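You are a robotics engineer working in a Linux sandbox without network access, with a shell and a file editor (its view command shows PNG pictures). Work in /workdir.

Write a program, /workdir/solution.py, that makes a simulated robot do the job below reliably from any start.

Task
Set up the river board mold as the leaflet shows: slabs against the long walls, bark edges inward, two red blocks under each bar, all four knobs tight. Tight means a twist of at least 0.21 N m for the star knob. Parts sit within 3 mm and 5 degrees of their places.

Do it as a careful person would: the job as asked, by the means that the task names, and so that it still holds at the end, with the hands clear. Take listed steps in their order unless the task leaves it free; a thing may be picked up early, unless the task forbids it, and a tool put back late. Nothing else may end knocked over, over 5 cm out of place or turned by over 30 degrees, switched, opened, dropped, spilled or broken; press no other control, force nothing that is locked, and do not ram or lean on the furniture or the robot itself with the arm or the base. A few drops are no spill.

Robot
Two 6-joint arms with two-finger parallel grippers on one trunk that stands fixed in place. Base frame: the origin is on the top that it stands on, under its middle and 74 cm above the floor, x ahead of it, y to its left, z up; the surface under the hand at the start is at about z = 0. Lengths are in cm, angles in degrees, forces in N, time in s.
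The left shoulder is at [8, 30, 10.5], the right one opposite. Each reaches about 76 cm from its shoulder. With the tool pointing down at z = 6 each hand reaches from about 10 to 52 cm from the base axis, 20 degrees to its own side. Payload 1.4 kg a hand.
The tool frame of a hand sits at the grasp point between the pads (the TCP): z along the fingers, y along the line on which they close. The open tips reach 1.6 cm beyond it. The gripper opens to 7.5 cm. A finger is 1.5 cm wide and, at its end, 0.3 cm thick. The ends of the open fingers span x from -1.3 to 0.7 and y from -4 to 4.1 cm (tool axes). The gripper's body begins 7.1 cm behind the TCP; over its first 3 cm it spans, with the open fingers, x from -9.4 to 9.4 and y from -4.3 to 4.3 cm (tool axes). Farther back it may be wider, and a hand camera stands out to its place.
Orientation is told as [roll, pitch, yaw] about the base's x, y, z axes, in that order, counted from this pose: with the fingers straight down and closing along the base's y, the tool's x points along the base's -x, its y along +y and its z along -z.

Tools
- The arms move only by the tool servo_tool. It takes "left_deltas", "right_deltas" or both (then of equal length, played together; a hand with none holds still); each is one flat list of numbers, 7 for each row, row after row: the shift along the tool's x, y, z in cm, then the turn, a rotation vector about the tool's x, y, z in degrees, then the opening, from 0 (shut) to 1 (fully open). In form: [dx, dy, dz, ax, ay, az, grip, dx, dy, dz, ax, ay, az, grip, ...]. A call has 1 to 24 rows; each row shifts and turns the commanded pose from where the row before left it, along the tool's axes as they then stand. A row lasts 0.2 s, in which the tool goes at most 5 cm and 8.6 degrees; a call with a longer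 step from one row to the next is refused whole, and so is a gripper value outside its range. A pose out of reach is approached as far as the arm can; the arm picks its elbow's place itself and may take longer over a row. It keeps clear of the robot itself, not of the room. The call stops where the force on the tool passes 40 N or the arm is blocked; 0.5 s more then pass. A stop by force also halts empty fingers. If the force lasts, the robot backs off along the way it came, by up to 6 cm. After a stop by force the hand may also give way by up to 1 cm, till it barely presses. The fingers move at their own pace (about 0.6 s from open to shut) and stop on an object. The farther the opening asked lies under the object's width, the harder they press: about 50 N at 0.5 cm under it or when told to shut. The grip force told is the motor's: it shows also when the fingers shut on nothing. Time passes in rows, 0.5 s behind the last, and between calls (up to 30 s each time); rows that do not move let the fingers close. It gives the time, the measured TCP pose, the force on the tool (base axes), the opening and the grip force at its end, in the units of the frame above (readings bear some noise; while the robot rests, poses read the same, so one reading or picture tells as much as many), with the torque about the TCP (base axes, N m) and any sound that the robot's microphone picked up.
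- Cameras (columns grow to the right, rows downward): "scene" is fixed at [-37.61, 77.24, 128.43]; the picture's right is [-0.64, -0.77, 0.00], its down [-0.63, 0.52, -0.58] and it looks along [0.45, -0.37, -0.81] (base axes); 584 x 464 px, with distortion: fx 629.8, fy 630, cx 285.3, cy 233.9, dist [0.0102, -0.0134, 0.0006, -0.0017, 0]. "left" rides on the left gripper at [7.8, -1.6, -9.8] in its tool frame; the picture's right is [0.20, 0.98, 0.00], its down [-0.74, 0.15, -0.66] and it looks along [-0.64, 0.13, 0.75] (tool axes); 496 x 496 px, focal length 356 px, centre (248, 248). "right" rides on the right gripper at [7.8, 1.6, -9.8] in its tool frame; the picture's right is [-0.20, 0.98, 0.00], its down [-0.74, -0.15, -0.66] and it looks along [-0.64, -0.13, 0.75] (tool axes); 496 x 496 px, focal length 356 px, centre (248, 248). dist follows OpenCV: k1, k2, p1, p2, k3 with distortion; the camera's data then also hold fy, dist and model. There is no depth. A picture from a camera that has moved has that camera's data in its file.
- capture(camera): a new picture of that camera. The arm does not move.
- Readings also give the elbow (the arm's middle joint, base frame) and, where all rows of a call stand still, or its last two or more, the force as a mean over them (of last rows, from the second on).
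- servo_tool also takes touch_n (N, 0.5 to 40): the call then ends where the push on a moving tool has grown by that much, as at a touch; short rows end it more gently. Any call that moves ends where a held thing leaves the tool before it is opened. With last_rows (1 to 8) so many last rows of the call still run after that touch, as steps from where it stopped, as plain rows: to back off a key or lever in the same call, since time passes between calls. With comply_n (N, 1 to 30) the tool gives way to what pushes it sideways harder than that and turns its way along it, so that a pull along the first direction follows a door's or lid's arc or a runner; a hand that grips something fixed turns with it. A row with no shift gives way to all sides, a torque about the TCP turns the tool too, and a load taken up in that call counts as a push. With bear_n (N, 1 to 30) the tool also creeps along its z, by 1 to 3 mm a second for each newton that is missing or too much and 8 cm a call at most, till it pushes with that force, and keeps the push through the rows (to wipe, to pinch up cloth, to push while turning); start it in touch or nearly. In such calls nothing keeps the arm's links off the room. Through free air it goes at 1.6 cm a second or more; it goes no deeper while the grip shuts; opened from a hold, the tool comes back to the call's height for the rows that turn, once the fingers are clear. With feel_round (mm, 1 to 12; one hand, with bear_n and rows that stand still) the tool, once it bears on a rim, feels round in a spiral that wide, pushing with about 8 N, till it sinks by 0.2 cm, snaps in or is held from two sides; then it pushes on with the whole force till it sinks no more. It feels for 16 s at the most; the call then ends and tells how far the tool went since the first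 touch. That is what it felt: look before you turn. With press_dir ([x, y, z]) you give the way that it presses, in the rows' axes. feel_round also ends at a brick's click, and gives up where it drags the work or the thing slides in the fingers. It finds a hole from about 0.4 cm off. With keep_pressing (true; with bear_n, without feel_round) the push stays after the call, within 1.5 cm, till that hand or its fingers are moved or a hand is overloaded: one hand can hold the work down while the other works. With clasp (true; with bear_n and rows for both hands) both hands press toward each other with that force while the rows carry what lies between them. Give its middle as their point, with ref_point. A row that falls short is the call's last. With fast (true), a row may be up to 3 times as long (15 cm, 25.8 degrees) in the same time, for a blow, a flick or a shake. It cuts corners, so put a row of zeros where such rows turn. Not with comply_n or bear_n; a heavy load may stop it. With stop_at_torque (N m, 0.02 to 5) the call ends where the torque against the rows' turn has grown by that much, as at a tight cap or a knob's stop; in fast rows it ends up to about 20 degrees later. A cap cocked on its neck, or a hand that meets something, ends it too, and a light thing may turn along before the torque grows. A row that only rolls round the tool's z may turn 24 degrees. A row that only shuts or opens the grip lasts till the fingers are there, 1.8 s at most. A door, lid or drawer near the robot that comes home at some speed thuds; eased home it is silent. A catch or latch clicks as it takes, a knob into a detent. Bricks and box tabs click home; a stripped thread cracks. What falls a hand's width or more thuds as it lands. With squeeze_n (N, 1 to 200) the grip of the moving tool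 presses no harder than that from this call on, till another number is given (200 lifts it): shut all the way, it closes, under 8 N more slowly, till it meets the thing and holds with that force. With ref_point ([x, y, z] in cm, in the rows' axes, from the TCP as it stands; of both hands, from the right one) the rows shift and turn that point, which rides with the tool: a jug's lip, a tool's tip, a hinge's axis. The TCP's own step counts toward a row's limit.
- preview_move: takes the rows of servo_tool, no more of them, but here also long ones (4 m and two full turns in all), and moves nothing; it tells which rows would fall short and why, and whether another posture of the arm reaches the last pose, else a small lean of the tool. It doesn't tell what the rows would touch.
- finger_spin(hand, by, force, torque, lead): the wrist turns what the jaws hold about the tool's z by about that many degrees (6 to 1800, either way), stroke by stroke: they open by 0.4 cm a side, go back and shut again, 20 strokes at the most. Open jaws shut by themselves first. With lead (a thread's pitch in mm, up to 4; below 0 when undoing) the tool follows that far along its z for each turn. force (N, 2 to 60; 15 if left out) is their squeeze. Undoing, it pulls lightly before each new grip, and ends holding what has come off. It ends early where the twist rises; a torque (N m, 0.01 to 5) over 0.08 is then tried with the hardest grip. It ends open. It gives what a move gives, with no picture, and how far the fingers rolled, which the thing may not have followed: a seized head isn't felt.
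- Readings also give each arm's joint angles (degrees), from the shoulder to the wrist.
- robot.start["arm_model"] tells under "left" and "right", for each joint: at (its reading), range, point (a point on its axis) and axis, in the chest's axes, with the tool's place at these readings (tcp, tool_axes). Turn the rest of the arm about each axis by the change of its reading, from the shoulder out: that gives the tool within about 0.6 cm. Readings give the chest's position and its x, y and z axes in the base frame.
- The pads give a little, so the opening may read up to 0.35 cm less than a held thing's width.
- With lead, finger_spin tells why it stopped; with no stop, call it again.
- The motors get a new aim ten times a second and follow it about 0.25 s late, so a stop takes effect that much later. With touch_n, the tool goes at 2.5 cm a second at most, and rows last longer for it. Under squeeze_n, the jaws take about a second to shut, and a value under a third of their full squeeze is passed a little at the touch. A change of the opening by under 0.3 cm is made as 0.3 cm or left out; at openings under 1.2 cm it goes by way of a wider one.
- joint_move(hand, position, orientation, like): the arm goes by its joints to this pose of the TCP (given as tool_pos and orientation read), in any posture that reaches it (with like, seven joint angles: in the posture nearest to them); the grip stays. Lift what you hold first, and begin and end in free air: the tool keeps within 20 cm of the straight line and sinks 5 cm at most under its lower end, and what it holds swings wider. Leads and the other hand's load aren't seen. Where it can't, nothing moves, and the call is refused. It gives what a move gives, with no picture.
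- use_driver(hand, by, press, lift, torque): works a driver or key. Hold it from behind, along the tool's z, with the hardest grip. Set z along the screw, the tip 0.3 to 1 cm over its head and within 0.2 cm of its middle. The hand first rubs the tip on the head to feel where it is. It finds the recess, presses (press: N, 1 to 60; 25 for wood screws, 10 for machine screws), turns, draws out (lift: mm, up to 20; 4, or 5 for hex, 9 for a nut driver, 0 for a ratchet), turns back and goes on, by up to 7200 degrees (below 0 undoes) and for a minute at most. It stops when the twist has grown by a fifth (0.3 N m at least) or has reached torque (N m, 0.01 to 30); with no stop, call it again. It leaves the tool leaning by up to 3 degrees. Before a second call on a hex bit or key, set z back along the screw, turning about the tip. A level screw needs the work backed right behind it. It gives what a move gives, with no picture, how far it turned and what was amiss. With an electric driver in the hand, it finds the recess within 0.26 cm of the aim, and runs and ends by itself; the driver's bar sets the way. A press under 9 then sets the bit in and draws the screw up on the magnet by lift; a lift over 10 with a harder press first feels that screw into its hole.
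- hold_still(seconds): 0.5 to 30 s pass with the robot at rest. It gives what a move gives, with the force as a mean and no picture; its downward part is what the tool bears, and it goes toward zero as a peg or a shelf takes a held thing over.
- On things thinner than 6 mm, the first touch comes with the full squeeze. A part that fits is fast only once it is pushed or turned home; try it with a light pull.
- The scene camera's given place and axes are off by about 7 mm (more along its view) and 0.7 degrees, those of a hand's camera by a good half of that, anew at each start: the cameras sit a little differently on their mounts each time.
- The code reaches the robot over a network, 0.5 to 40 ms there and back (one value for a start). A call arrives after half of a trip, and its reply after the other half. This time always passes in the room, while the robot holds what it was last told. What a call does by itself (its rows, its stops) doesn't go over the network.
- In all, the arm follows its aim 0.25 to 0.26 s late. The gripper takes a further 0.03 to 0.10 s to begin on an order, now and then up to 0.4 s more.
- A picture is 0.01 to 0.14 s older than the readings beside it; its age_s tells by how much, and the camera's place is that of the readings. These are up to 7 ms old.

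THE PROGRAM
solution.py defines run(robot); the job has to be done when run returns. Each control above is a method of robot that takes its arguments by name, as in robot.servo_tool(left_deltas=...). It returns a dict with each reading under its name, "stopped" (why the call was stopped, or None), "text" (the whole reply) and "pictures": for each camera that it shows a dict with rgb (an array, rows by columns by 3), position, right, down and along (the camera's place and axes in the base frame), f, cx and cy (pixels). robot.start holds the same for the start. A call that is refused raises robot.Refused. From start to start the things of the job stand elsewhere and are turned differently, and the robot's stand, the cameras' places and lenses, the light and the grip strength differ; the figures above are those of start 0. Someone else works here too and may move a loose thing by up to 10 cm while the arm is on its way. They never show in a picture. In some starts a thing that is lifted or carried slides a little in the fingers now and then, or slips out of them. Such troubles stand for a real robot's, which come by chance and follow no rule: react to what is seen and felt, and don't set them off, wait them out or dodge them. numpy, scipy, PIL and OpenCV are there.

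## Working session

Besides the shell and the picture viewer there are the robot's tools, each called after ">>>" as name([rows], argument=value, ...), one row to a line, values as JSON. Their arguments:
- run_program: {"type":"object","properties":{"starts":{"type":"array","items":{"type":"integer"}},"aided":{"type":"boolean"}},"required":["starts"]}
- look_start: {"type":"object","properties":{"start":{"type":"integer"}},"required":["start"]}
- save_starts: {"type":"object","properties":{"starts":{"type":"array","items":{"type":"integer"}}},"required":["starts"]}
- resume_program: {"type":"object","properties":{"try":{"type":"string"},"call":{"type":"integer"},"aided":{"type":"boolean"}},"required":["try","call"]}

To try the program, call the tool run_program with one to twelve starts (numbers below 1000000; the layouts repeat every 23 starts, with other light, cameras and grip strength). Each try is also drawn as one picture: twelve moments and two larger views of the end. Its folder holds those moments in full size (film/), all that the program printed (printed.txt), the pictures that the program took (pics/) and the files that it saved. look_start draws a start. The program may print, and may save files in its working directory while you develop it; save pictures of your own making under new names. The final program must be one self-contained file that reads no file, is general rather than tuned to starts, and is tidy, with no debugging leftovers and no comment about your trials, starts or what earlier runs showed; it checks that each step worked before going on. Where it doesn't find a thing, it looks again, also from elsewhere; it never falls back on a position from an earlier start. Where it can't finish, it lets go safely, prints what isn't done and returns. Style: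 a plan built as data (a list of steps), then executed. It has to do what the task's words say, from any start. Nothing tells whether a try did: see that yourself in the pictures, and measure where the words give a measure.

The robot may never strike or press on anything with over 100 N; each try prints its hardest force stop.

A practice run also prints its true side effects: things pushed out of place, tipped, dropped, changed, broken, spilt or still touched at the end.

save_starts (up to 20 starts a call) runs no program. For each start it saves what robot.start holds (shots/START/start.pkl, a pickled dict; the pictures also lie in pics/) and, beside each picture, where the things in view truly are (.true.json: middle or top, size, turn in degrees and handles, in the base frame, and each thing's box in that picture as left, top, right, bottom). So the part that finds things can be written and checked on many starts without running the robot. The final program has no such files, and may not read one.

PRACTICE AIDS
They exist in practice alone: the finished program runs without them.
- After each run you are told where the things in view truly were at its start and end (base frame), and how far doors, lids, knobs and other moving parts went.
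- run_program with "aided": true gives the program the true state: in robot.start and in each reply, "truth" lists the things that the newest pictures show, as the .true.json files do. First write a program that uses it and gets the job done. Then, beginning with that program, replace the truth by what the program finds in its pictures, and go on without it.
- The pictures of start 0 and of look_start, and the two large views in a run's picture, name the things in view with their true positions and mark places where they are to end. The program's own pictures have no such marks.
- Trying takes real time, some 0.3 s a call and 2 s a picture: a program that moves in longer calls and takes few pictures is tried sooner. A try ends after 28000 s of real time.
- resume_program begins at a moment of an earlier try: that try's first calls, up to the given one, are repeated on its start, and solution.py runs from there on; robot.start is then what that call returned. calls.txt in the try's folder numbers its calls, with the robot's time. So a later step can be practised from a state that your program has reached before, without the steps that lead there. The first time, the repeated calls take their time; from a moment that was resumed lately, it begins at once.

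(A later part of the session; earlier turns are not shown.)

```bash
cd /workdir && cat src/p3*.py src/p4*.py
```

```text
# ---------------------------------------------------------------- pictures and the estimate of the world

class Reading:
    """What the motors of one arm tell."""

    def __init__(self, reply, hand, chain):
        self.hand = hand
        self.tool = pose(*reply[hand + "_tool_pos"], *rad(reply[hand + "_orientation"])) @ DOWN
        self.q = rad(np.array(reply[hand + "_joint angles"])[Chain.JOINTS])
        self.opening = reply[hand + "_grip_width"]
        self.squeeze = reply[hand + "_grasp_force"]
        self.force = np.array(reply[hand + "_ft_force"])
        _, self.points, self.axes = chain.forward(self.q)


def colour_masks(rgb):
    """Where a picture has the colour of the table and of each kind of part. The fingers serve as a grey card."""
    logs = np.log(cv2.GaussianBlur(rgb.astype(np.float32), (0, 0), 0.9) + 4)
    tints = logs - logs[..., 1:2]
    red, _, blue = np.moveaxis(tints - np.median(tints[400:460, 20:-20], axis=(0, 1)), 2, 0)
    table = (blue - red > 0.25) & (blue - red < 1.0) & (blue > 0.1) & (blue < 0.5)
    light = np.exp(logs[..., 1] - np.median(logs[table, 1] if table.sum() > 3000 else logs[..., 1]))
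    grey = ~table & (np.abs(red) < 0.2) & (np.abs(blue) < 0.25)
    dark = ~table & (light < 0.85) & (np.abs(red) < 0.3) & (np.abs(blue) < 0.35)
    wood = (red > 0.02) & (red < 0.55) & (blue > -0.65) & (red - blue > 0.2)
    masks = {"table": table, "base": grey & (light > 0.7), "long wall": grey & (light > 1.0),
             "bar": grey & (light > 0.7), "end wall": (blue < -0.7) & (red < 0.5),
             "walnut slab": wood & (light < 1.15) | dark, "maple slab": wood & (light > 0.95),
             "block": (red > 0.45) & (blue > -0.55), "knob": dark & grey, "white": grey & (light > 1.2)}
    return {name: mask.astype(np.uint8) for name, mask in masks.items()}


class View:
    """One picture of a hand's camera, with the reading of its arm."""

    def __init__(self, picture, reading):
        self.reading, self.rgb = reading, picture["rgb"]
        self.f, self.centre = picture["f"], np.array([picture["cx"], picture["cy"]]) - 0.5
        axes = np.array([picture["right"], picture["down"], picture["along"]]).T
        self.told = frame(Rotation.from_matrix(axes).as_matrix(), picture["position"])
        self.tone = cv2.GaussianBlur(np.sqrt(self.rgb.astype(np.float32) + 10), (0, 0), 0.6)
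        self.clear = np.ones(self.rgb.shape[:2], np.uint8)
        self.colours = colour_masks(self.rgb)

    def project(self, camera, points):
        local = carry(inverse(camera), points)
        return local[..., :2] / np.maximum(local[..., 2:], 0.5) * self.f + self.centre

    def paint(self, image, camera, points, value):
        pixels = np.clip(self.project(camera, points), -3000, 3000)
        cv2.fillConvexPoly(image, cv2.convexHull(np.round(pixels).astype(np.int32)), value)

    def sample(self, image, pixels, outside=0):
        pixels = pixels.astype(np.float32)
        return cv2.remap(image, pixels[..., 0], pixels[..., 1], cv2.INTER_LINEAR, borderValue=outside)

    def edges(self, sight, reach):
        """Along each point's normal, the strength and the exact offset of the picture's edges, pixel by pixel."""
        offsets = np.arange(-reach - 2, reach + 3)
        line = sight.pixels[:, None] + sight.normals[:, None] * offsets[None, :, None]
        beside = sight.normals[:, None, ::-1] * [-1, 1]
        tone = sum(self.sample(self.tone, line + k * beside) for k in (-1.2, 0, 1.2)) / 3
        slope = np.linalg.norm(tone[:, 2:] - tone[:, :-2], axis=2)
        before, here, after = slope[:, :-2], slope[:, 1:-1], slope[:, 2:]
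        peak = (here >= before) & (here > after) & (self.sample(self.clear, line[:, 2:-2]) > 0)
        hollow = sight.outer[:, None] * self.sample(self.colours["table"], line[:, 2:-2] + 3 * sight.normals[:, None])
        shift = 0.5 * (before - after) / np.minimum(before - 2 * here + after, -1e-6)
        return peak * (1 - 0.8 * hollow) * here ** 2 / (here ** 2 + 0.55 ** 2), offsets[2:-2] + np.clip(shift, -0.5, 0.5)


class Part:
    """A thing of the kit. Its pose counts from its parent: None (the table), the base, or a hand's name.

    Its form is its kind while it stands upright.
    """

    def __init__(self, kind, slot, parent=None):
        self.kind, self.form, self.slot, self.parent = kind, kind, slot, parent
        self.forms = [form for form in (kind, "fallen " + kind) if form in SHAPES]
        self.known, self.seat, self.turned, self.done = False, None, 0.0, False

    @property
    def shape(self):
        return SHAPES[self.form]

    @property
    def handling(self):
        return HANDLING[self.form]


# Edge points in a picture. The normals of outer ones point into a loose part, where the table cannot show.
Sight = namedtuple("Sight", "pixels normals outer jacobian")

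# Spreads of an arm's errors: joint offsets, give under gravity, the foot's mount and the camera's mount.
ARM_SPREAD = np.r_[rad([0.7, 1.0, 1.2, 2.0, 2.0, 5.0]), rad([1.0, 1.0, 1.5]),
                   [0.5, 0.5, 0.3], rad([1.0, 1.0]), [0.3] * 3, rad([0.35] * 3)]
GLANCE_SPREAD = np.r_[[0.13] * 3, rad([0.35] * 3)]


class World:
    """A Kalman filter over the errors of the arms and cameras and the poses of all parts."""

    def __init__(self, kinds):
        spreads = []

        def slot(spread):
            spreads.extend(spread)
            return np.arange(len(spreads) - len(spread), len(spreads))

        self.slots = {"left": slot(ARM_SPREAD), "right": slot(ARM_SPREAD)}
        self.glance = slot(GLANCE_SPREAD)
        self.parts = [Part(kind, slot(np.zeros(6))) for kind in kinds]
        self.base = self.parts[0]
        self.x, self.P = np.zeros(len(spreads)), np.diag(np.square(spreads))
        self.random = np.random.default_rng(1)

    def reset(self, slot, values, spread):
        self.x[slot] = values
        self.P[slot, :] = self.P[:, slot] = 0
        self.loosen(slot, spread)

    def loosen(self, slot, spread):
        self.P[slot, slot] += np.square(spread)

    def put(self, part, parent, T, spread):
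        part.parent, part.known = parent, True
        self.reset(part.slot, numbers(T), spread)

    def arm_error(self, hand, points, axes, x):
        """The motion that takes the tool from where it is read to where it is."""
        values = x[self.slots[hand]]
        angles = values[:6].copy()
        angles[1:4] += values[6:9] * cross(axes[1:4], points[5] - points[1:4])[:, 2] / 30
        T = pose(*(points[0] + values[9:12]), *values[12:14]) @ pose(*-points[0])
        for point, axis, angle in zip(points, axes, angles):
            T = T @ hinge(point, axis, angle)
        return T

    def tool(self, reading, x=None):
        x = self.x if x is None else x
        return self.arm_error(reading.hand, reading.points, reading.axes, x) @ reading.tool @ pose(*x[self.glance])

    def camera(self, view, x=None):
        x = self.x if x is None else x
        mount = inverse(view.reading.tool) @ view.told @ pose(*x[self.slots[view.reading.hand][-6:]])
        return self.tool(view.reading, x) @ mount

    def place(self, part, reading=None, x=None):
        """The pose of a part in the base frame; a held part needs the reading of its arm."""
        x = self.x if x is None else x
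        T = pose(*x[part.slot])
        if isinstance(part.parent, str):
            return self.tool(reading, x) @ DOWN @ T
        return T if part.parent is None else self.place(part.parent, None, x) @ T

    def in_view(self, view):
        owners = (None, view.reading.hand, self.base if self.base.known else None)
        return [part for part in self.parts if part.known and part.parent in owners]

    def open(self, view):
        """Begins the work on a picture: each has a small error of its own, and the gripper hides some of it."""
        self.reset(self.glance, 0, GLANCE_SPREAD)
        view.clear[:] = 1
        camera = inverse(self.tool(view.reading)) @ self.camera(view)
        for hull in gripper_hulls(view.reading.opening):
            view.paint(view.clear, camera, hull, 0)
        view.clear = cv2.erode(view.clear, np.ones((9, 9), np.uint8), borderValue=0)

    def twists(self, function, slot):
        """How a pose moves with each number of the state: velocity of the origin, then of the turn."""
        back, G = inverse(function(self.x)), np.zeros((6, len(self.x)))
        for i in slot:
            x = self.x.copy()
            x[i] += 1e-5
            D = (function(x) @ back - np.eye(4)) * 1e5
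            G[:, i] = *D[:3, 3], D[2, 1], D[0, 2], D[1, 0]
        return G

    def constrain(self, function, slot, spread):
        """Takes in that a function of these numbers of the state is zero."""
        value, H = function(self.x), np.zeros(len(self.x))
        for i in slot:
            H[i] = (function(self.x + 1e-5 * (np.arange(len(H)) == i)) - value) * 1e5
        gain = self.P @ H / (H @ self.P @ H + spread ** 2)
        self.x, self.P = self.x - gain * value, self.P - np.outer(gain, H @ self.P)

    def hidden(self, view, eye, points, part, owner):
        """Which of a part's points lie behind another prism."""
        hidden = np.zeros(len(points), bool)
        for other in self.in_view(view):
            T = inverse(self.place(other, view.reading))
            start = carry(T, points)
            ray = carry(T, eye) - start + 1e-9
            for index, (low, high) in enumerate(other.shape.blocks):
                a, b = (low + 0.04 - start) / ray, (high - 0.04 - start) / ray
                enter, leave = np.minimum(a, b).max(axis=1), np.maximum(a, b).min(axis=1)
                hidden |= (enter < leave) & (leave > 0.01) & (enter < 1) & ((other is not part) | (owner != index))
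        return hidden

    def sight(self, view, parts):
        """The edge points that should show, and how each moves along its normal with the state."""
        camera = self.camera(view)
        eye = camera[:3, 3]
        own = np.r_[self.slots[view.reading.hand], self.glance]
        camera_twists = self.twists(lambda x: self.camera(view, x), own)
        found = []
        for part in parts:
            shape, T = part.shape, self.place(part, view.reading)
            rays = carry(inverse(T), eye) - shape.points
            rays /= np.linalg.norm(rays, axis=1, keepdims=True)
            margin = np.where(shape.backs[:, 2] < 0, 0.06, 0)
            show = (np.sum(rays * shape.fronts, axis=1) > margin) & (np.sum(rays * shape.backs, axis=1) < 0)
            points = carry(T, shape.points)
            show &= carry(inverse(camera), points)[:, 2] > 3
            show &= view.sample(view.clear, view.project(camera, points)[None])[0] > 0
            show[show] = ~self.hidden(view, eye, points[show], part, shape.owner[show])
            points = points[show]
            local, pixels = carry(inverse(camera), points), view.project(camera, points)
            along = view.project(camera, points + 0.01 * shape.tangents[show] @ T[:3, :3].T) - pixels
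            normals = along[:, ::-1] * [1, -1] / (np.linalg.norm(along, axis=1, keepdims=True) + 1e-12)
            slope = np.c_[normals, -np.sum(normals * local[:, :2], axis=1) / local[:, 2]] * view.f / local[:, 2:]
            slope = slope @ camera[:3, :3].T
            moved = np.r_[part.slot, own if isinstance(part.parent, str) else self.base.slot]
            twists = self.twists(lambda x: self.place(part, view.reading, x), moved) - camera_twists
            outer = (part.parent is None) & (shape.tangents[show, 2] == 0) & (shape.owner[show] == 0)
            found.append((pixels, normals, outer, np.c_[slope, cross(points, slope)] @ twists))
        return Sight(*map(np.concatenate, zip(*found)))

    def search(self, view, sight, root):
        """The change of the state, in units of its spread, that lays most edge points on edges of the picture."""
        J = sight.jacobian @ root
        values, modes = np.linalg.eigh(J.T @ J / len(J))
        keep = max(1, np.sum(values > 0.1))
        modes, typical = modes[:, ::-1][:, :keep], np.sqrt(values[::-1][:keep])
        moves = J @ modes
        reach = int(np.clip(3 * np.linalg.norm(moves, axis=1).max(), 6, 70))
        strength, _ = view.edges(sight, reach)
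        leverage = np.linalg.norm(moves / typical, axis=1) ** 1.5
        some = np.searchsorted(np.cumsum(leverage), (np.arange(200) + 0.5) / 200 * leverage.sum())
        moves, strength, rows = moves[some], strength[some].astype(np.float32), np.arange(len(some))
        guesses, scale = np.zeros((1, keep)), 1.1
        for blur in [b for b in (14, 10, 7, 5, 3.5, 2.5, 1.8, 1.3, 1.0) if b < max(0.6 * typical[0], 1.9)]:
            span = np.arange(-int(3 * blur), int(3 * blur) + 1)
            padded = np.pad(strength, ((0, 0), (span[-1], span[-1])))
            score = np.max([np.exp(-0.5 * (s / blur) ** 2) * padded[:, i:i + strength.shape[1]]
                            for i, s in enumerate(span)], axis=0)
            score[:, [0, -1]] = 0
            for _ in range(2):
                children = np.repeat(guesses, 1800 // len(guesses), axis=0)
                guesses = np.r_[guesses, children + scale * self.random.standard_normal(children.shape)]
                columns = np.clip(np.rint(guesses @ moves.T).astype(int) + reach, 0, 2 * reach)
                merit = score[rows, columns].mean(axis=1) - 0.004 * np.sum(guesses ** 2, axis=1)
                guesses = guesses[np.argsort(-merit)[:60]]
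                scale = np.minimum(0.5, 0.5 * blur / typical)
        return modes @ guesses[0]

    def match(self, view, parts, least=0.45, few=14):
        """Fits the parts' edges to the picture and returns the share that agrees (None if too few should show).

        The state takes the result over only when that share is at least the one asked for.
        """
        before = self.x.copy()
        sight = self.sight(view, parts)
        if len(sight.pixels) < few:
            return None
        values, vectors = np.linalg.eigh(self.P)
        root = vectors[:, values > 1e-11] * np.sqrt(values[values > 1e-11])
        change = self.search(view, sight, root)
        for widths in ((3.0, 2.0, 1.5), (1.5, 1.0, 0.8, 0.8)):
            self.x = before + root @ change
            sight = self.sight(view, parts)
            if len(sight.pixels) < few:
                self.x = before
                return None
            J, start = sight.jacobian @ root, change
            strength, offsets = view.edges(sight, 9)
            rows = np.arange(len(J))
            for width in widths:
                misses = offsets - (J @ (change - start))[:, None]
                weights = strength * np.exp(-0.5 * (misses / width) ** 2)
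                best = weights.argmax(axis=1)
                weight = weights[rows, best] / (1.0 + len(J) / 60)
                information = np.eye(len(change)) + J.T @ (J * weight[:, None])
                change = np.linalg.solve(information, J.T @ (weight * (offsets[rows, best] + J @ start)))
        leverage = np.sum(J @ np.linalg.inv(np.eye(len(change)) + J.T @ J / 60) * J, axis=1) ** 0.75 + 1e-9
        share = np.average(np.max((strength > 0.25) * (np.abs(misses) < 1.3), axis=1), weights=leverage)
        if share < least:
            self.x = before
        else:
            self.x, self.P = before + root @ change, root @ np.linalg.solve(information, root.T)
        return share

    def follow(self, view, parts, spreads, least):
        """Matches parts of which the first may have moved, by the least of these spreads that explains the picture.

        Tells whether they show (None if too little of them should).
        """
        x, P = self.x.copy(), self.P.copy()
        best, shown = (least, x, P), None
        for spread in spreads:
            self.x, self.P = x.copy(), P.copy()
            self.loosen(parts[0].slot, spread)
            share = self.match(view, parts, least)
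            print('   follow',parts[0].kind,share and round(share,2),spread[0])  #DEV
            if share is not None:
                if share >= best[0] + 0.07 * bool(shown):
                    best = (share, self.x, self.P)
                shown = best[1] is not x
                if share > 0.88:
                    break
        _, self.x, self.P = best
        return shown

    def match_fingers(self, view):
        """Finds how the camera sits on its mount from the open fingers in its picture."""
        hand = view.reading.hand
        self.open(view)
        view.clear[:] = 1
        return self.match(view, [Part(hand + " fingers", np.arange(0), hand)], least=0.55)

    def propose(self, view, part, T, spread):
        """Puts a part where this picture seems to show it: that place shares the camera's error."""
        G = self.twists(lambda x: self.camera(view, x), np.r_[self.slots[view.reading.hand], self.glance])
        ray, shifts = T[:3, 3] - self.camera(view)[:3, 3], G[:3].T + cross(G[3:].T, T[:3, 3])
        J = np.vstack([(shifts - shifts[:, 2:] * ray / ray[2]).T, 0 * G[3:5], G[5]])
        self.put(part, None, T, spread)
        A = np.eye(len(self.x))
        A[part.slot] += J
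        self.P = A @ self.P @ A.T

    def choose(self, view, part, poses, spread, least):
        """Tries a part at each of these poses, and keeps the one that fits the picture best, if any fits."""
        best = before = (least, self.x.copy(), self.P.copy(), part.parent, part.known)
        for T in poses:
            self.x, self.P = before[1].copy(), before[2].copy()
            self.propose(view, part, T, spread)
            share = self.match(view, [part]) or 0
            if share > best[0]:
                best = (share, self.x, self.P, None, True)
        _, self.x, self.P, part.parent, part.known = best
        return best is not before


# ---------------------------------------------------------------- finding the parts and what else stands about

CELL = 0.35
FLAT = np.r_[0, 0, 0.03, rad(0.1), rad(0.1), 0]


def lying(shift, angle):
    """The spread of the pose of a part that lies flat."""
    return FLAT + [shift, shift, 0, 0, 0, angle]


def stencils(shape, yaw):
    """Weights for the inside of a part's footprint and for a rim round it, in which its ends count more."""
    half = (shape.high - shape.low) / 2
    steps = CELL * np.arange(-int((np.linalg.norm(half) + 2) / CELL), int((np.linalg.norm(half) + 2) / CELL) + 1)
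    local = np.abs(np.dstack(np.meshgrid(steps, steps)) @ pose(yaw=yaw)[:2, :2])
    beyond = np.linalg.norm(local, axis=2) - half[1] if shape.round else np.max(local - half, axis=2)
    margin = min(0.6, 0.1 + 0.2 * half[1])
    core = beyond < -margin
    rim = (beyond > margin) * (beyond < margin + 0.8) * (1 + 3 * (local[..., 0] > half[0]) * (not shape.round))
    return core / core.sum(), rim / rim.sum()


def unexplained(world, view, skip=None):
    """The part of a picture that neither the gripper nor a known part takes up."""
    free, camera = view.clear.copy(), world.camera(view)
    for part in world.in_view(view):
        for prism in part.shape.prisms if part is not skip else ():
            corners = [(*corner, z) for corner in prism.outline for z in (prism.bottom, prism.top)]
            view.paint(free, camera, carry(world.place(part, view.reading), corners), 0)
    return free


def vacant(world, view, part):
    """Whether a picture shows bare table where a part is taken to lie."""
    shape = part.shape
    core = shape.points[(shape.points[:, 2] == shape.height) & (shape.owner == 0)] * [0.7, 0.5, 1]
    pixels = view.project(world.camera(view), carry(world.place(part), core))[None]
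    seen = view.sample(view.clear, pixels) > 0
    return seen.mean() > 0.5 and view.sample(view.colours["table"], pixels)[seen].mean() > 0.6


def candidates(world, view, part, centre, radius, least):
    """Poses on the table near a point at which a part's colour fills its outline and the table shows round it."""
    shape, camera = part.shape, world.camera(view)
    steps = np.arange(-radius - shape.high[0] - 2, radius + shape.high[0] + 2, CELL)
    xs, ys = np.meshgrid(centre[0] + steps, centre[1] + steps)
    top, foot = (view.project(camera, np.dstack([xs, ys, 0 * xs + z])) for z in (shape.height, 0.1))
    seen = view.sample(unexplained(world, view, part), top).astype(np.float32)
    table = np.maximum(*(view.sample(view.colours["table"], pixels) for pixels in (top, foot))).astype(np.float32)
    filled = view.sample(view.colours[part.kind], top) * (1 - table)
    if np.sum(filled * seen) * CELL ** 2 < 0.4 * np.prod(shape.high - shape.low):
        return []
    evidence = seen * (filled - 0.5), seen * (table - 0.5)
    yaws = [0.0] if shape.round else np.linspace(0, np.pi, 45, endpoint=False)
    scores = [sum(cv2.filter2D(image, -1, kernel, borderType=cv2.BORDER_CONSTANT)
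                  for image, kernel in zip(evidence, stencils(shape, yaw))) for yaw in yaws]
    best, turned = np.max(scores, axis=0), np.argmax(scores, axis=0)
    best[np.hypot(xs - centre[0], ys - centre[1]) > radius] = 0
    best = cv2.GaussianBlur(best, (3, 3), 0.5)
    found = []
    while len(found) < 4 and best.max() > least:
        at = np.unravel_index(best.argmax(), best.shape)
        found.append(pose(xs[at], ys[at], yaw=yaws[turned[at]]))
        local = carry(inverse(found[-1]), np.dstack([xs, ys, 0 * xs]))
        best[np.all(np.abs(local[..., :2]) < 2 * shape.high, axis=2)] = 0
    return found


def discover(world, view, part, least, centre=None, radius=38.0):
    """Looks for a part all over a picture, or near a point. Tells whether it was found."""
    centre = world.camera(view)[:2, 3] if centre is None else centre
    turns = {2 * np.pi: (0, np.pi), np.pi / 3: (0, np.pi / 6)}.get(part.shape.period, (0,))
    spread = lying(0.6, rad(10 if part.kind == "knob" else 2.5))
    return any(world.choose(view, part, [T @ pose(yaw=yaw) for yaw in turns], spread, least=0.7)
               for T in candidates(world, view, part, centre, radius, least - 0.25 * (part is world.base)))


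def rediscover(world, view, part, centre=None, radius=38.0):
    """Like discover, for a part that may have fallen over."""
    before = part.form
    for part.form in part.forms:
        if discover(world, view, part, 0.62, centre, radius):
            return True
    part.form = before
    return False


class Room:
    """A map of the table: where it is bare, and where things stand that are not of the kit."""

    ORIGIN, SIZE, STEP = np.array([-20.0, -65.0]), (360, 220), 0.5
    LOW, TALL = 2.5, 10.6

    def __init__(self):
        rows, columns = np.indices(self.SIZE)
        self.grid = self.ORIGIN + self.STEP * np.dstack([columns, rows])
        self.bare, self.covered, self.white, self.seen = np.zeros((4, *self.SIZE))
        self.gaps = {}

    def add(self, world, view):
        camera, free = world.camera(view), unexplained(world, view)
        low, high = (view.project(camera, np.dstack([self.grid, np.full(self.SIZE, z)])) for z in (0.0, self.TALL - 0.4))
        near = np.linalg.norm(self.grid - camera[:2, 3], axis=2) < 1.3 * camera[2, 3]
        table, shown = view.sample(view.colours["table"], low), view.sample(cv2.erode(free, None, iterations=3), low)
        self.bare += near * shown * table
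        self.covered += near * shown * (1 - table)
        self.seen += near * view.sample(free, high)
        self.white += near * view.sample(free * view.colours["white"], high)

    def finish(self, world):
        """Flat things only hide the table. Tall ones, the paint jars and the leaflet, are white at a jar's height."""
        def tidy(mask, width):
            disc = cv2.getStructuringElement(cv2.MORPH_ELLIPSE, (width, width))
            return cv2.morphologyEx(mask.astype(np.uint8), cv2.MORPH_OPEN, disc)

        for part in world.parts:
            if part.known and part.parent is None:
                local = carry(inverse(world.place(part)), np.dstack([self.grid, np.zeros(self.SIZE)]))[..., :2]
                self.bare += 100 * np.all((local > part.shape.low - 0.8) & (local < part.shape.high + 0.8), axis=2)
        low = tidy((self.covered > 0) & (self.bare == 0), 5)
        tall = tidy((self.covered >= self.bare) & (self.white > 0.7 * self.seen), 7) * cv2.dilate(low, None, iterations=9)
        self.gaps = {height: self.STEP * (cv2.distanceTransform(1 - mask, cv2.DIST_L2, 5) - 1)
                     for height, mask in ((self.LOW, low), (self.TALL, tall))}

    def cells(self, points):
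        columns, rows = np.rint((points[:, :2] - self.ORIGIN) / self.STEP).astype(int).T
        return np.clip(rows, 0, self.SIZE[0] - 1), np.clip(columns, 0, self.SIZE[1] - 1)
```

```bash
cd /workdir && cat src/p5*.py src/p6*.py
```

```text
# ---------------------------------------------------------------- moving an arm

ROW_SHIFT, ROW_TURN, ROWS_A_CALL = 3.5, rad(8), 24
DITHER = rad([1.0, 1.5, -1.5, 1.9, 1.9, 2.4])
DEAD_BAND, MOST_SAG = rad(0.4), rad(1.2)
# An elbow that is straighter than this leads the hand less exactly.
BENT = rad(28)
FULL_SQUEEZE, LIGHT_SQUEEZE = 200, 4


class Trouble(Exception):
    """A step did not go as planned."""


class Arm:
    """One arm. Its aim is the commanded pose, in the terms of the readings; all other poses are true ones."""

    def __init__(self, robot, hand, world):
        self.robot, self.hand, self.world = robot, hand, world
        self.chain = Chain(robot.start, hand)
        self.reading = Reading(robot.start, hand, self.chain)
        self.aim, self.opening, self.held, self.grasp = self.reading.tool, FULLY_OPEN, None, None

    def tool(self):
        return self.world.tool(self.reading)

    def truly(self, q):
        T, points, axes = self.chain.forward(q)
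        return self.world.arm_error(self.hand, points, axes, self.world.x) @ T

    def reckon(self, T):
        """What is read when the tool is at T: the pose, the joint angles and the room that they leave."""
        read, (q, room) = T, self.chain.solve(T)
        for _ in range(2 if room > -0.3 else 0):
            error = self.world.arm_error(self.hand, *self.chain.forward(q)[1:], self.world.x)
            read = inverse(error) @ T @ inverse(pose(*self.world.x[self.world.glance]))
            q, room = self.chain.solve(read, q)
        return read, q, room

    def narrow_limits(self):
        """A joint whose reading is off meets one end of its range early."""
        offsets = 1.4 * self.world.x[self.world.slots[self.hand][:6]]
        self.chain.limits -= np.c_[np.minimum(offsets, 0), np.maximum(offsets, 0)]

    def lifted(self, q, height):
        """A posture with the hand higher: straight up as far as it reaches, then by tipping the whole arm back."""
        T = self.chain.forward(q)[0]
        for share in (1, 0.66, 0.33):
            higher, room = self.chain.solve(raised(T, share * height), q)
            if room > rad(2) and higher[2] > min(BENT, q[2] - rad(3)):
                break
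        else:
            higher, share = q, 0
        return higher - [0, min(0.5, (1 - share) * height / np.linalg.norm(T[:2, 3] - self.chain.foot)), 0, 0, 0, 0]

    def note(self, reply):
        self.reading = Reading(reply, self.hand, self.chain)
        if reply["stopped"]:
            self.aim = self.reading.tool
        return reply["stopped"]

    def play(self, aims, pace=ROW_SHIFT, **options):
        """Leads the aim through these poses, and returns why it was stopped, if it was."""
        poses = [self.aim]
        for aim in aims:
            last = poses[-1]
            distance, angle = apart(last, aim)
            count = int(max(distance / pace, angle / ROW_TURN)) + 1
            poses += [blend(last, aim, (i + 1) / count) for i in range(count)]
        for first in range(0, len(poses) - 1, ROWS_A_CALL):
            chunk, rows = poses[first:first + ROWS_A_CALL + 1], []
            for before, after in zip(chunk, chunk[1:]):
                step = inverse(before) @ after
                rows += [*step[:3, 3], *np.degrees(turn_vector(step[:3, :3])), self.opening / FULLY_OPEN]
            self.aim = chunk[-1]
            stop = self.note(self.robot.servo_tool(**{self.hand + "_deltas": [float(v) for v in rows]}, **options))
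            if stop:
                return stop
        return None

    def joint_path(self, postures):
        """Postures in short steps, from that of the aim through the given ones."""
        path = [self.chain.solve(self.aim, self.reading.q)[0]]
        for q in postures:
            last = path[-1]
            count = int(np.max(np.abs(q - last) / rad([4, 3.5, 4, 6, 6, 6.5]))) + 1
            path += [last + (q - last) * (i + 1) / count for i in range(count)]
        return path

    def go(self, aims, pace=ROW_SHIFT, **options):
        stop = self.play(aims, pace, **options)
        if stop:
            raise Trouble(f"the {self.hand} arm was stopped: {stop}")

    def swing(self, postures):
        """Goes through free air. What the joints then miss beyond their friction is taken out of later aims."""
        self.go([self.chain.forward(q)[0] for q in self.joint_path(postures)[1:]])
        miss = np.abs(postures[-1] - self.chain.solve(self.reading.tool, self.reading.q)[0]).max()
        print('   excess %.1f'%np.degrees(miss)) if miss>MOST_SAG else 0  #DEV
        self.aim = blend(self.reading.tool, self.aim, MOST_SAG / max(miss, MOST_SAG))
        if miss > rad(15):
            raise Trouble(f"the {self.hand} arm fell short")

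    def lift(self, height):
        self.swing([self.lifted(self.joint_path([])[0], height)])

    def glide(self, T, pace=1.5):
        """Takes the tool to a pose along a straight line."""
        self.go([self.reckon(T)[0]], pace)

    def shaken(self, aims, sizes):
        """The aims with a to and fro of all joints laid over them, which frees the joints from their friction."""
        q = self.chain.solve(aims[0], self.reading.q)[0]
        back = inverse(self.chain.forward(q)[0])
        return [aim @ back @ self.chain.forward(q + size * DITHER)[0] for aim, size in zip(aims, sizes)]

    def settle(self, T, within=0.1, touching=False):
        """Brings the tool to rest at a pose, till the readings agree with it. Returns the distance that is left.

        Each joint's aim leads by what its friction holds back. A miss that lasts is put down to sag, which later
        aims allow for as well, unless the tool may be touching something.
        """
        wanted, goal, _ = self.reckon(T)
        sag = np.zeros(6)
        for again in range(9):
            q = self.chain.solve(self.reading.tool, self.reading.q)[0]
            lead = DEAD_BAND * np.clip((goal - q) / rad(0.2), -1, 1)
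            if again:
                sag = np.clip(sag + np.clip(0.5 * (goal - q), -DEAD_BAND, DEAD_BAND), -MOST_SAG, MOST_SAG)
            stations = [q, goal] if apart(wanted, self.reading.tool)[0] > 0.7 else [goal]
            self.go([self.chain.forward(station + lead + sag)[0] for station in stations], 0.8)
            distance, angle = apart(wanted, self.reading.tool)
            print('   settle %s %s' % (10*(self.reading.tool-wanted)[:3,3], np.degrees(turn_vector(self.reading.tool[:3,:3]@wanted[:3,:3].T))))  #DEV
            if distance + 6 * angle < within * (1 + 0.05 * again ** 2) or again > 2 and distance > 0.6:
                break
        if distance < 0.25 and not touching:
            self.aim = self.chain.forward(goal + lead)[0]
        return distance

    def grip(self, opening, squeeze=FULL_SQUEEZE):
        self.opening = opening
        self.go([self.aim], squeeze_n=squeeze)

    def holds(self, part):
        return abs(self.reading.opening - part.handling.width) < 0.36

    def picture(self):
        view = View(self.robot.capture(camera=self.hand)["pictures"][self.hand], self.reading)
        self.world.open(view)
        return view


# ---------------------------------------------------------------- choosing grasps, stopovers and paths

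# The robot's own camera pole and the feet of its arms: x, y, radius, height.
POSTS = ((0, 0, 5.0, 80), (6, 30, 4.8, 13.5), (6, -30, 4.8, 13.5))
# The room that the robot keeps round an upper arm, between a forearm and the pole, and round a parked arm.
UPPER_ARM_ROOM, POLE_ROOM, PARKED_ROOM = 5.1, 8.0, 10.5
PITCHES = rad([0, -12, -22, -30, -36, 15, 28])
HOVER = 0.5
LAST_RESORT = 0.2

# Shares of a path's way and of its wrist roll: rolling all along, or only in the middle of the way.
STAGES = ([(0, 0), (1, 1)], [(0, 0), (0.3, 0), (0.7, 1), (1, 1)])

# A way to take a part: the tool's pose in the part's frame before and after the fingers shut, and their opening.
Take = namedtuple("Take", "arm approach grasp opening worth")

# A turn of a knob: the tool's first pose over the seat, the angle, and the opening for the way back.
Stroke = namedtuple("Stroke", "tool angle opening")
TWIST_STEP = rad(7.5)


def alike(part, T):
    """The poses that are as good as T, by the part's symmetry."""
    return [T @ pose(yaw=yaw) for yaw in np.arange(0, 2 * np.pi - 0.01, part.shape.period or np.pi / 6)]


def grasps(part, pitch):
    handling = part.handling
    height = handling.tip + 0.55 * np.cos(pitch) + 0.6 * abs(np.sin(pitch))
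    spins = np.arange(0, 2 * np.pi - 0.01, min(np.pi, part.shape.period or np.pi / 6))
    return [pose(*handling.middle, height, 0, pitch, spin) @ DOWN @ pose(z=0.55 - FINGER_TIP) for spin in spins]


def rolled(part, grasp, roll):
    """A grasp tipped about a thin part's length. The part tips with it as the fingers shut."""
    pivot = part.handling.tip + 1.0
    return pose(z=pivot + 1.2 * abs(np.sin(roll)), roll=roll) @ pose(z=-pivot) @ grasp


def drawn_back(T):
    """A leaning tool's pose, drawn back along the table."""
    return pose(*-3.5 * T[:2, 2]) @ T


class Planner:
    """Judges poses and paths against the arms' reach and against all that stands on the table."""

    def __init__(self, world, room, arms):
        self.world, self.room, self.arms = world, room, arms
        self.missed = []

    def clearance(self, points, radii=0.0, skip=None):
        """The least gap between these balls and anything but the table and the part to be skipped."""
        z, cells = points[:, 2], self.room.cells(points)
        columns = [(gaps[cells], height) for height, gaps in self.room.gaps.items()]
        columns += [(np.hypot(points[:, 0] - x, points[:, 1] - y) - radius, height) for x, y, radius, height in POSTS]
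        gaps = [np.maximum(beside, z - height) for beside, height in columns]
        for part in self.world.parts:
            if part.known and part is not skip and not isinstance(part.parent, str):
                local = carry(inverse(self.world.place(part)), points)
                if np.hypot(local[:, 0], local[:, 1]).min() < part.shape.high[0] + 9:
                    gaps += [np.maximum(low - local, local - high).max(axis=1) for low, high in part.shape.blocks]
        return np.min(np.array(gaps) - radii)

    def hand_clearance(self, arm, T, opening, skip=None):
        points, radii = gripper_balls(arm.hand, round(opening, 1))
        return self.clearance(carry(T, points), radii, skip)

    def body_clearance(self, arm, q, opening):
        """The least gap that a posture leaves beyond the room which the robot keeps round its own parts."""
        T, (foot, shoulder, elbow, wrist, *_), _ = arm.chain.forward(q)
        points, radii = gripper_balls(arm.hand, round(opening, 1))
        points, other = carry(T, points), np.array([1, -0.9 * foot[1]])
        return min(np.min(from_segment(points, shoulder, elbow) - 0.6 * radii) - UPPER_ARM_ROOM,
                   from_segment(np.zeros((1, 2)), elbow[:2], wrist[:2])[0] - POLE_ROOM,
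                   np.min(np.linalg.norm(points[:, :2] - other, axis=1) - radii) - PARKED_ROOM)

    def ease(self, arm, T, opening, part):
        """How freely the hand can be at T and lift from there: 2 at best, 0 if it cannot."""
        _, q, room = arm.reckon(T)
        if room < rad(2) or not rad(10) < q[2] < rad(148):
            return 0
        if any(hand == arm.hand and np.dot(apart(T, tool), (1, 4)) < 1.5 for hand, tool in self.missed):
            return 0
        gap = min(self.hand_clearance(arm, at, opening, part) for at in (raised(T, 0.5), arm.truly(arm.lifted(q, 3))))
        own, spare = self.body_clearance(arm, q, opening), arm.chain.limits[5, 1] - abs(q[5])
        if gap < 0.2 or own < -1.0:
            return 0
        ease = np.clip(min(gap, own) / 1.5, 0, 1) + min(room / rad(7), spare / rad(20), 1)
        return ease * min((q[2] - rad(10)) / BENT, 1) * (1 if own > 0.2 else LAST_RESORT / 2)

    def take_ease(self, arm, part, T):
        """The ease of taking a part with the tool at T, and the opening for it."""
        width = part.handling.width
        return max((self.ease(arm, T, opening, part) * worth, opening)
                   for opening, worth in ((min(width + 3.0, FULLY_OPEN), 1.0), (width + 1.6, 0.75)))

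    def seat_ease(self, part, grasp, seat):
        """The ease of bringing a part so held down onto its seat, and the best of the like poses there."""
        handling, arm = part.handling, self.arms["left"]
        best = (0, seat)
        for goal in alike(part, seat):
            T = self.world.place(self.world.base) @ goal @ grasp
            if arm.reckon(raised(T, handling.ledges[0] + HOVER + 0.2))[2] > rad(1.5):
                best = max(best, (self.ease(arm, T, handling.width + 0.6, part), goal), key=lambda option: option[0])
        return best

    def stroke(self, part, seat):
        """The longest turn that the hand can give a knob on this seat."""
        arm, centre = self.arms["left"], self.world.place(self.world.base) @ seat
        yaws = arm.chain.bearing(centre[:2, 3]) - heading(centre) + np.arange(16, -17, -1) * TWIST_STEP
        tools = [pose(z=0.3, yaw=yaw) @ grasps(part, 0)[0] for yaw in yaws]
        reached = [arm.reckon(raised(centre @ T, part.handling.ledges[0] + HOVER))[2] > rad(1.5) for T in tools]
        eases = {opening: np.array([self.ease(arm, centre @ T, opening, part) for T in tools]) * reached
                 for opening in (FULLY_OPEN, part.handling.width + 1.8)}
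        for wanted, steps, opening in itertools.product((LAST_RESORT, 0), (24, 16, 8, 6, 5), eases):
            ease, first = max((eases[opening][i:i + steps + 1].min(), i) for i in range(len(tools) - steps))
            if ease > wanted:
                return Stroke(tools[first], steps * TWIST_STEP, opening)
        raise Trouble("the hand has no room to turn a knob")

    def stopovers(self, part, now, hand="left", farthest=41):
        """Free places on the table in reach of an arm, the nearest to a pose first."""
        foot = self.arms[hand].chain.foot
        yaws = [0.0] if part.shape.round else heading(now) + np.arange(12) * np.pi / 6
        spots = [pose(*(foot + radius * np.array([np.cos(bearing), np.sin(bearing)])), yaw=yaw)
                 for radius in range(25, farthest + 1, 4) for bearing in rad(np.arange(-84, 91, 6)) for yaw in yaws]
        spots.sort(key=lambda T: np.dot(apart(T, now), (1, 6)) + 0.6 * abs(np.linalg.norm(T[:2, 3] - foot) - 33))
        points = part.shape.points[part.shape.points[:, 2] == part.shape.height][::2] * [1, 1, 0]
        for T in spots:
            outline = carry(T, points)
            known = self.room.bare[self.room.cells(outline)] > 0
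            if known.mean() > 0.8 and self.clearance(outline, skip=part) > (3.0 if part.shape.round else 2.0):
                yield T

    def takes(self, part):
        """The ways to take a part from where it lies, the best first."""
        now, found = self.world.place(part), []
        for rolls in ([0], rad([-12, 12]), rad([-22, 22])) if part.form == "end wall" else ([0],):
            for roll, pitch, arm in itertools.product(rolls, PITCHES, self.arms.values()):
                for grasp in grasps(part, pitch):
                    approach = rolled(part, grasp, roll)
                    ease, opening = self.take_ease(arm, part, now @ approach)
                    found += [Take(arm, approach, grasp, opening, ease - 2 * abs(pitch))] if ease else []
            if found:
                break
        return sorted(found, key=lambda take: -take.worth)

    def tumble(self, part):
        """A take of a part that lies on its side, and a pose on the table from which it falls upright."""
        if part.form not in TIPPING:
            raise Trouble(f"the {part.kind} lies on its side")
        half, takes = part.shape.high[1], self.takes(part)
        tips = [pose(y=-side * half) @ hinge(np.array([0, side * half, 0]), np.eye(3)[0], -side * TIPPING[part.form])
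                for side in (-1, 1)]
        for wanted, arm in itertools.product((1.7, 0.6), self.arms.values()):
            own = [take for take in takes if take.arm is arm][:2]
            spots = self.stopovers(part, self.world.place(part), arm.hand, 61) if own else ()
            for spot, take, tip in itertools.product(spots, own, tips):
                T = spot @ tip @ take.grasp
                if all(self.ease(arm, at, part.handling.width + 0.5, part) > wanted for at in (T, drawn_back(T))):
                    return take, spot @ tip
        raise Trouble(f"no way to stand the {part.kind} up was found")

    def route(self, part, seats):
        """The next carry of a part: a take, and either the number of one of these seats or a stopover on the table."""
        left, takes = self.arms["left"], self.takes(part)
        steepest = np.cos(rad(5 if part.kind == "knob" else 25))
        for take in takes:
            if take.arm is left and -take.grasp[2, 2] > steepest and take.worth > min(0.6, takes[0].worth - 0.3):
                ease, index = max((self.seat_ease(part, take.grasp, seat)[0], i) for i, seat in enumerate(seats))
                if ease:
                    return take, index, None
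        finals = [grasp for grasp in grasps(part, 0) if any(self.seat_ease(part, grasp, seat)[0] for seat in seats)]
        for wanted in (1.6, 0.01) if takes and finals else ():
            for spot in self.stopovers(part, self.world.place(part)):
                if any(self.take_ease(left, part, spot @ grasp)[0] > wanted for grasp in finals):
                    for take, goal in itertools.product(takes[:3], alike(part, spot)):
                        if self.ease(take.arm, goal @ take.grasp, take.opening, part) > wanted:
                            return take, None, goal
        raise Trouble(f"no way to carry the {part.kind} was found")

    def path(self, arm, goal):
        """The postures through which an arm gets to the goal posture with room round its hand and load."""
        points, radii = gripper_balls(arm.hand, round(arm.opening, 1))
        if arm.held:
            load = carry(DOWN @ pose(*self.world.x[arm.held.slot]), arm.held.shape.points[::3])
            points, radii = np.r_[points, load], np.r_[radii, np.zeros(len(load))]
        options, ends = [], (arm.joint_path([])[0], goal)
        heights = [arm.truly(q)[2, 3] for q in ends]
        levels = [level for level in (0, 9, 11, 13, 15.5, 18, 21, 25, 30) if level == 0 or level > min(heights)]
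        for stages, level in itertools.product(STAGES, levels):
            first, last = (arm.lifted(q, max(0, level - height)) for q, height in zip(ends, heights))
            postures = [first + (last - first) * np.r_[[way] * 5, roll] for way, roll in stages] + [goal]
            clouds = [carry(arm.truly(q), points) for q in arm.joint_path(postures)]
            gaps = np.array([min(self.clearance(cloud, radii), np.min(cloud[:, 2] - radii) - 2.5) for cloud in clouds])
            ramps = [gaps[end] + 0.25 * np.array([np.abs(cloud - clouds[end]).max() for cloud in clouds]) for end in (0, -1)]
            shortfalls = np.maximum(np.minimum(2.2, np.minimum(*ramps)) - gaps, 0)
            if shortfalls.max() < 0.3:
                return postures
            options.append((np.sum(shortfalls ** 2), postures))
        print('  tight path %.2f'%min(o[0] for o in options))  #DEV
        return min(options, key=lambda option: option[0])[1]
```

```bash
cd /workdir && sed -n 1,290p src/p7*.py
```

```text
# ---------------------------------------------------------------- the work

KIT = ["base"] + ["long wall"] * 2 + ["walnut slab", "maple slab"] + ["end wall", "bar"] * 2 + ["block", "knob"] * 4


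def vantage(swing, reach, side):
    """A posture from which a hand's camera looks steeply down, to the inner (1) or outer (-1) side of its arm."""
    shoulder, elbow, wrist, tilt = {"near": (-28, 102, 82, 22), "middle": (-10, 88, 81, 22), "far": (10, 66, 78, 27)}[reach]
    return rad([swing, shoulder, elbow, wrist, 90 - side * tilt, side * 104])


VANTAGES = {
    "left": [vantage(0, "near", -1), vantage(-20, "near", -1), vantage(-70, "near", -1), vantage(-55, "middle", -1),
             vantage(-60, "far", -1), vantage(-40, "far", -1), vantage(-20, "far", -1), vantage(-70, "far", 1),
             vantage(-90, "near", 1), vantage(-45, "near", 1), vantage(5, "middle", 1), vantage(60, "far", 1)],
    "right": [vantage(70, "far", -1), vantage(45, "middle", -1), vantage(60, "far", 1), vantage(40, "middle", 1),
              vantage(45, "near", 1), vantage(20, "middle", 1), vantage(15, "near", 1), vantage(-15, "near", 1)]}
PARKED = {"left": vantage(-25, "near", 1), "right": vantage(-30, "near", -1)}

STILL = np.r_[0.03, 0.03, 0, 0, 0, rad(0.1)]
IN_HAND = np.r_[0.3, 0.1, 0.2, rad([1.5, 2.5, 1.5])]
SLIDES = (0.25 * IN_HAND, IN_HAND, IN_HAND * [3, 1, 4, 1, 4, 1])
SEATED = np.r_[0.12, 0.12, 0.12, rad([0.7, 0.7, 1.0])]

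# How far aside of and above its seat a part may seem. Studs and slots guide the walls, so only a gross miss counts.
LEEWAY = {"long wall": (0.7, 0.9), "end wall": (0.6, 0.9), "block": (0.2, 0.35), "bar": (0.3, 0.35)}

# The reach of the strokes with which a part feels for its way, and each try's direction and shift to the side.
SWEEP = 1.1
SWEEPS = [(rad(angle), aside) for angle, aside in
          ((0, 0), (45, 0), (0, 0.3), (180, 0.3), (135, 0), (90, 0.3), (270, 0.3), (180, 0))]

# A slab is laid off its wall by a finger's room. Its way down leads one end and then the other past the end walls.
SLAB_GAP, SLAB_TILT = 1.35, rad(4)
SLAB_WAY = ((0.35, 4.3), (0.35, 3.0), (-0.15, 3.0), (-0.15, 1.6))
KNOB_TORQUE, THREAD = 0.3, 6 * 2 * np.pi


class Workshop:
    """The two arms, what is known of the table, and the skills that the plan calls on."""

    def __init__(self, robot):
        self.robot, self.world, self.room = robot, World(KIT), Room()
        self.arms = {hand: Arm(robot, hand, self.world) for hand in ("left", "right")}
        self.left = self.arms["left"]
        self.planner = Planner(self.world, self.room, self.arms)

    # ---- looking

    def survey(self):
        """Finds the errors of arms and cameras, the parts, and what else stands on the table."""
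        world, views = self.world, []
        for hand, arm in self.arms.items():
            world.match_fingers(View(self.robot.start["pictures"][hand], arm.reading))
            arm.swing([arm.lifted(arm.reading.q, 6), PARKED[hand] if hand == "right" else VANTAGES[hand][0]])
        for hand, arm in self.arms.items():
            for q in VANTAGES[hand]:
                arm.swing([q])
                views.append(arm.picture())
            arm.swing([PARKED[hand]])
        prior = world.P.copy()
        for view in views:
            self.read(view, least=0.8)
        world.P = prior
        for part in world.parts:
            world.loosen(part.slot, lying(2.0, rad(6)))
        for view in views:
            self.read(view, least=0.62)
        for view in views:
            world.open(view)
            self.room.add(world, view)
        self.room.finish(world)
        for arm in self.arms.values():
            arm.narrow_limits()
        print('survey',sum(p.known for p in world.parts),np.degrees(world.x[:6]))  #DEV

    def read(self, view, least):
        """Sets a picture right by the parts that are known, and looks for the others in it."""
        world = self.world
        world.open(view)
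        known = world.in_view(view)
        share = world.match(view, known) if known else None
        absent = set()
        for part in world.parts if share is None or share > 0.45 else ():
            if part.known and part.parent is None and vacant(world, view, part):
                part.known = False
            if not part.known and part.kind not in absent and not discover(world, view, part, least):
                absent.add(part.kind)

    def seek(self, part):
        """Looks for a part from above, first where it was last and then all over the table."""
        world, last = self.world, self.world.place(part)[:2, 3]
        part.known = False
        looks = [(arm, q + [shift, 0, 0, 0, 0, 0], shift) for shift in (0, rad(-11))
                 for hand, arm in self.arms.items() for q in VANTAGES[hand]]
        looks.sort(key=lambda look: np.linalg.norm(look[0].truly(look[1])[:2, 3] - last) - 200 * look[2])
        for arm, q, _ in looks:
            self.travel(arm, q)
            view = arm.picture()
            if rediscover(world, view, part):
                return self.room.finish(world)
        raise Trouble(f"the {part.kind} was not found")

    def sight_loose(self, arm, part):
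        """Looks at a part that lies on the table."""
        world, view = self.world, arm.picture()
        if not (world.follow(view, [part], [lying(0.5, rad(2.5))], 0.7)
                or rediscover(world, view, part, world.place(part)[:2, 3], 13)):
            self.seek(part)

    def sight_held(self, arm, view, fresh=False):
        """Measures how a part that was just taken sits in the fingers, or whether it has slid since."""
        world, part = self.world, arm.held
        if not arm.holds(part):
            raise Trouble(f"the {part.kind} is not in the fingers")
        x, P = world.x.copy(), world.P.copy()
        if world.follow(view, [part], SLIDES, 0.65) is False:
            raise Trouble(f"the {part.kind} does not show in the fingers")
        if not fresh and np.dot(apart(pose(*x[part.slot]), pose(*world.x[part.slot])), (1, part.shape.high[0])) < 0.2:
            world.x, world.P = x, P
        print('   held',np.r_[self.world.x[part.slot[:3]],np.degrees(self.world.x[part.slot[3:]])],arm.reading.opening)  #DEV

    def sight_mold(self, view):
        """Sets the picture right by the base and what is seated on it."""
        world = self.world
        parts = [world.base] + [part for part in world.parts if part.known and part.parent is world.base]
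        if world.follow(view, parts, [STILL, lying(0.4, rad(1.5))], 0.55) is False:
            raise Trouble("the mold is not where it was")

    # ---- carrying

    def remoteness(self, part):
        """How far a part lies from the left arm."""
        return np.linalg.norm(self.world.place(part)[:2, 3] - self.left.chain.foot) if part.known else np.inf

    def park(self, but=None):
        for arm in self.arms.values():
            if arm is not but and np.abs(arm.reading.q - PARKED[arm.hand]).max() > 0.1:
                arm.swing(self.planner.path(arm, PARKED[arm.hand]))

    def travel(self, arm, q):
        """Takes an arm to a posture, with the other one out of its way."""
        self.park(but=arm)
        arm.swing(self.planner.path(arm, q))

    def travel_over(self, arm, T, height):
        _, q, room = arm.reckon(T)
        if room < 0:
            raise Trouble(f"the {arm.hand} arm does not reach")
        self.travel(arm, arm.lifted(q, height))

    def grasp_of(self, arm):
        """The tool's pose in the frame of the part that it holds."""
        return inverse(DOWN @ pose(*self.world.x[arm.held.slot]))

    def pick(self, part, take):
        """Takes a part. Tells whether it did: not if it was moved meanwhile, or slid in the fingers."""
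        world, arm = self.world, take.arm
        planned, form, height = world.place(part), part.form, part.shape.height + 1.3
        arm.opening = take.opening
        self.travel_over(arm, planned @ take.approach, height)
        here, on_table = arm.reading, part.parent is None
        self.sight_loose(arm, part)
        now = world.place(part)
        if part.shape.round:
            now = min(alike(part, now), key=lambda T: apart(T, planned)[1])
        distance, angle = apart(now, planned)
        print(' pick',part.form,arm.hand,numbers(now)[[0,1,5]],'moved %.2f %.1f'%(distance,np.degrees(angle)))  #DEV
        T = now @ take.approach
        if arm.reading is not here or part.form != form or distance > 1.5 or angle > rad(15) or arm.reckon(T)[2] < rad(0.5):
            return False
        arm.settle(arm.truly(arm.lifted(arm.reckon(T)[1], height)), within=0.3)
        if arm.settle(T, within=0.15) < part.handling.tip + 0.2:
            arm.grip(0)
        else:
            self.planner.missed.append((arm.hand, T))
        if not arm.holds(part):
            print('MISSED',part.form,arm.reading.opening)  #DEV
            if arm.opening == 0:
                part.form = min(part.forms, key=lambda form: abs(HANDLING[form].width - arm.reading.opening))
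            arm.grip(take.opening)
            arm.lift(height)
            return False
        arm.held, arm.grasp = part, take.grasp
        world.put(part, arm.hand, DOWN @ inverse(take.grasp), IN_HAND)
        arm.lift(2.5)
        self.sight_held(arm, arm.picture(), fresh=True)
        slid = inverse(take.grasp) @ self.grasp_of(arm)
        if on_table and (abs(slid[2, 3]) > 0.7 or slid[2, 2] < np.cos(rad(12))):
            print('SLID',part.kind,numbers(slid))  #DEV
            self.set_down(arm, now, take.opening)
        return arm.held is part

    def let_go(self, arm, opening, parent, T, spread):
        """Opens the fingers on a part that rests at T."""
        part, arm.held = arm.held, None
        self.world.put(part, parent, T, spread)
        arm.aim = blend(arm.aim, arm.reading.tool, 0.5)
        arm.grip(0, LIGHT_SQUEEZE)
        arm.grip(opening, LIGHT_SQUEEZE)

    def set_down(self, arm, goal, opening):
        """Puts the held part on the table."""
        part, T = arm.held, goal @ self.grasp_of(arm)
        if apart(T, arm.tool())[0] > 3:
            self.travel_over(arm, T, 2.0)
            arm.settle(raised(T, 0.8), within=0.4)
        arm.glide(raised(T, -0.5), pace=0.3)
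        x, y, *_, yaw = numbers(self.world.place(part, arm.reading))
        print(' set down',numbers(self.world.place(part, arm.reading)))  #DEV
        self.let_go(arm, opening, None, pose(x, y, yaw=yaw), lying(0.2, rad(1.5)))
        arm.lift(part.shape.height + 1.5)

    def stand_up(self, part):
        """Tips a fallen part over its edge, on a free place, and draws the fingers out from under it."""
        take, goal = self.planner.tumble(part)
        if self.pick(part, take):
            arm, T = take.arm, goal @ self.grasp_of(take.arm)
            self.travel_over(arm, T, 2.0)
            arm.settle(raised(T, 0.8), within=0.3)
            arm.settle(raised(T, -0.15), within=0.3, touching=True)
            print(' tipped',numbers(inverse(goal)@self.world.place(part,arm.reading)),np.degrees(arm.reading.q),arm.reading.force)  #DEV
            self.let_go(arm, arm.reading.opening + 0.5, None, pose(*goal[:2, 3], yaw=heading(goal)), FLAT)
            arm.go([drawn_back(arm.aim)], pace=0.25)
            arm.lift(5.0)
            part.known = False

    def unload(self, arm):
        """Puts what a hand holds on a free place of the table. If the hand is empty, its part counts as lost."""
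        part, world = arm.held, self.world
        arm.grip(0)
        if arm.reading.opening < 0.5:
            world.put(part, None, pose(*arm.tool()[:2, 3]), FLAT)
            arm.held, part.known = None, False
            return
        arm.lift(3.0)
        opening = min(arm.reading.opening + 2.5, FULLY_OPEN)
        for spot in self.planner.stopovers(part, world.place(part, arm.reading)):
            for goal in alike(part, spot):
                if self.planner.ease(arm, goal @ arm.grasp, opening, part) > 1:
                    world.put(part, arm.hand, DOWN @ inverse(arm.grasp), IN_HAND)
                    return self.set_down(arm, goal, opening)
        raise Trouble(f"no place for the {part.kind} was found")

    def recover(self):
        """Empties both hands and draws them up."""
        for arm in self.arms.values():
            for _ in range(3):
                try:
                    if arm.held:
                        self.unload(arm)
                    if arm.tool()[2, 3] < 16:
                        arm.grip(min(arm.reading.opening + 1.2, FULLY_OPEN) if arm.opening == 0 else arm.opening)
                        arm.lift(6.0)
                    break
                except Trouble as trouble:
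                    print("While clearing a hand:", trouble)

    def fetch(self, part, seats):
        """Gets a part into the left hand, held so that it can go on one of these seats. Returns its number."""
        self.planner.missed.clear()
        for _ in range(9):
            if not part.known:
                self.seek(part)
            if part.form != part.kind:
                self.stand_up(part)
                continue
            take, seat, stopover = self.planner.route(part, seats)
            if self.pick(part, take):
                if seat is not None:
                    return seat
                self.set_down(take.arm, stopover, take.opening)
        raise Trouble(f"the {part.kind} could not be taken")

    # ---- seating

    def tool_for(self, goal):
        """Where the tool has to be for the held part to be at this pose in the mold."""
        return self.world.place(self.world.base) @ goal @ self.grasp_of(self.left)

    def offset(self, part, goal):
        """How far a part is off a pose in the mold: the shift of its middle, and the worst miss of its two ends."""
        world = self.world
        T = inverse(world.place(world.base) @ goal) @ world.place(part, self.left.reading)
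        ends = np.array([[-1, 0, 0], [1, 0, 0]]) * min(part.shape.high[0], STUD_Y) * (not part.shape.round)
        return T[:3, 3], np.abs(carry(T, ends) - ends).max(axis=0)

    def look_down(self):
        view = self.left.picture()
        self.sight_held(self.left, view)
```

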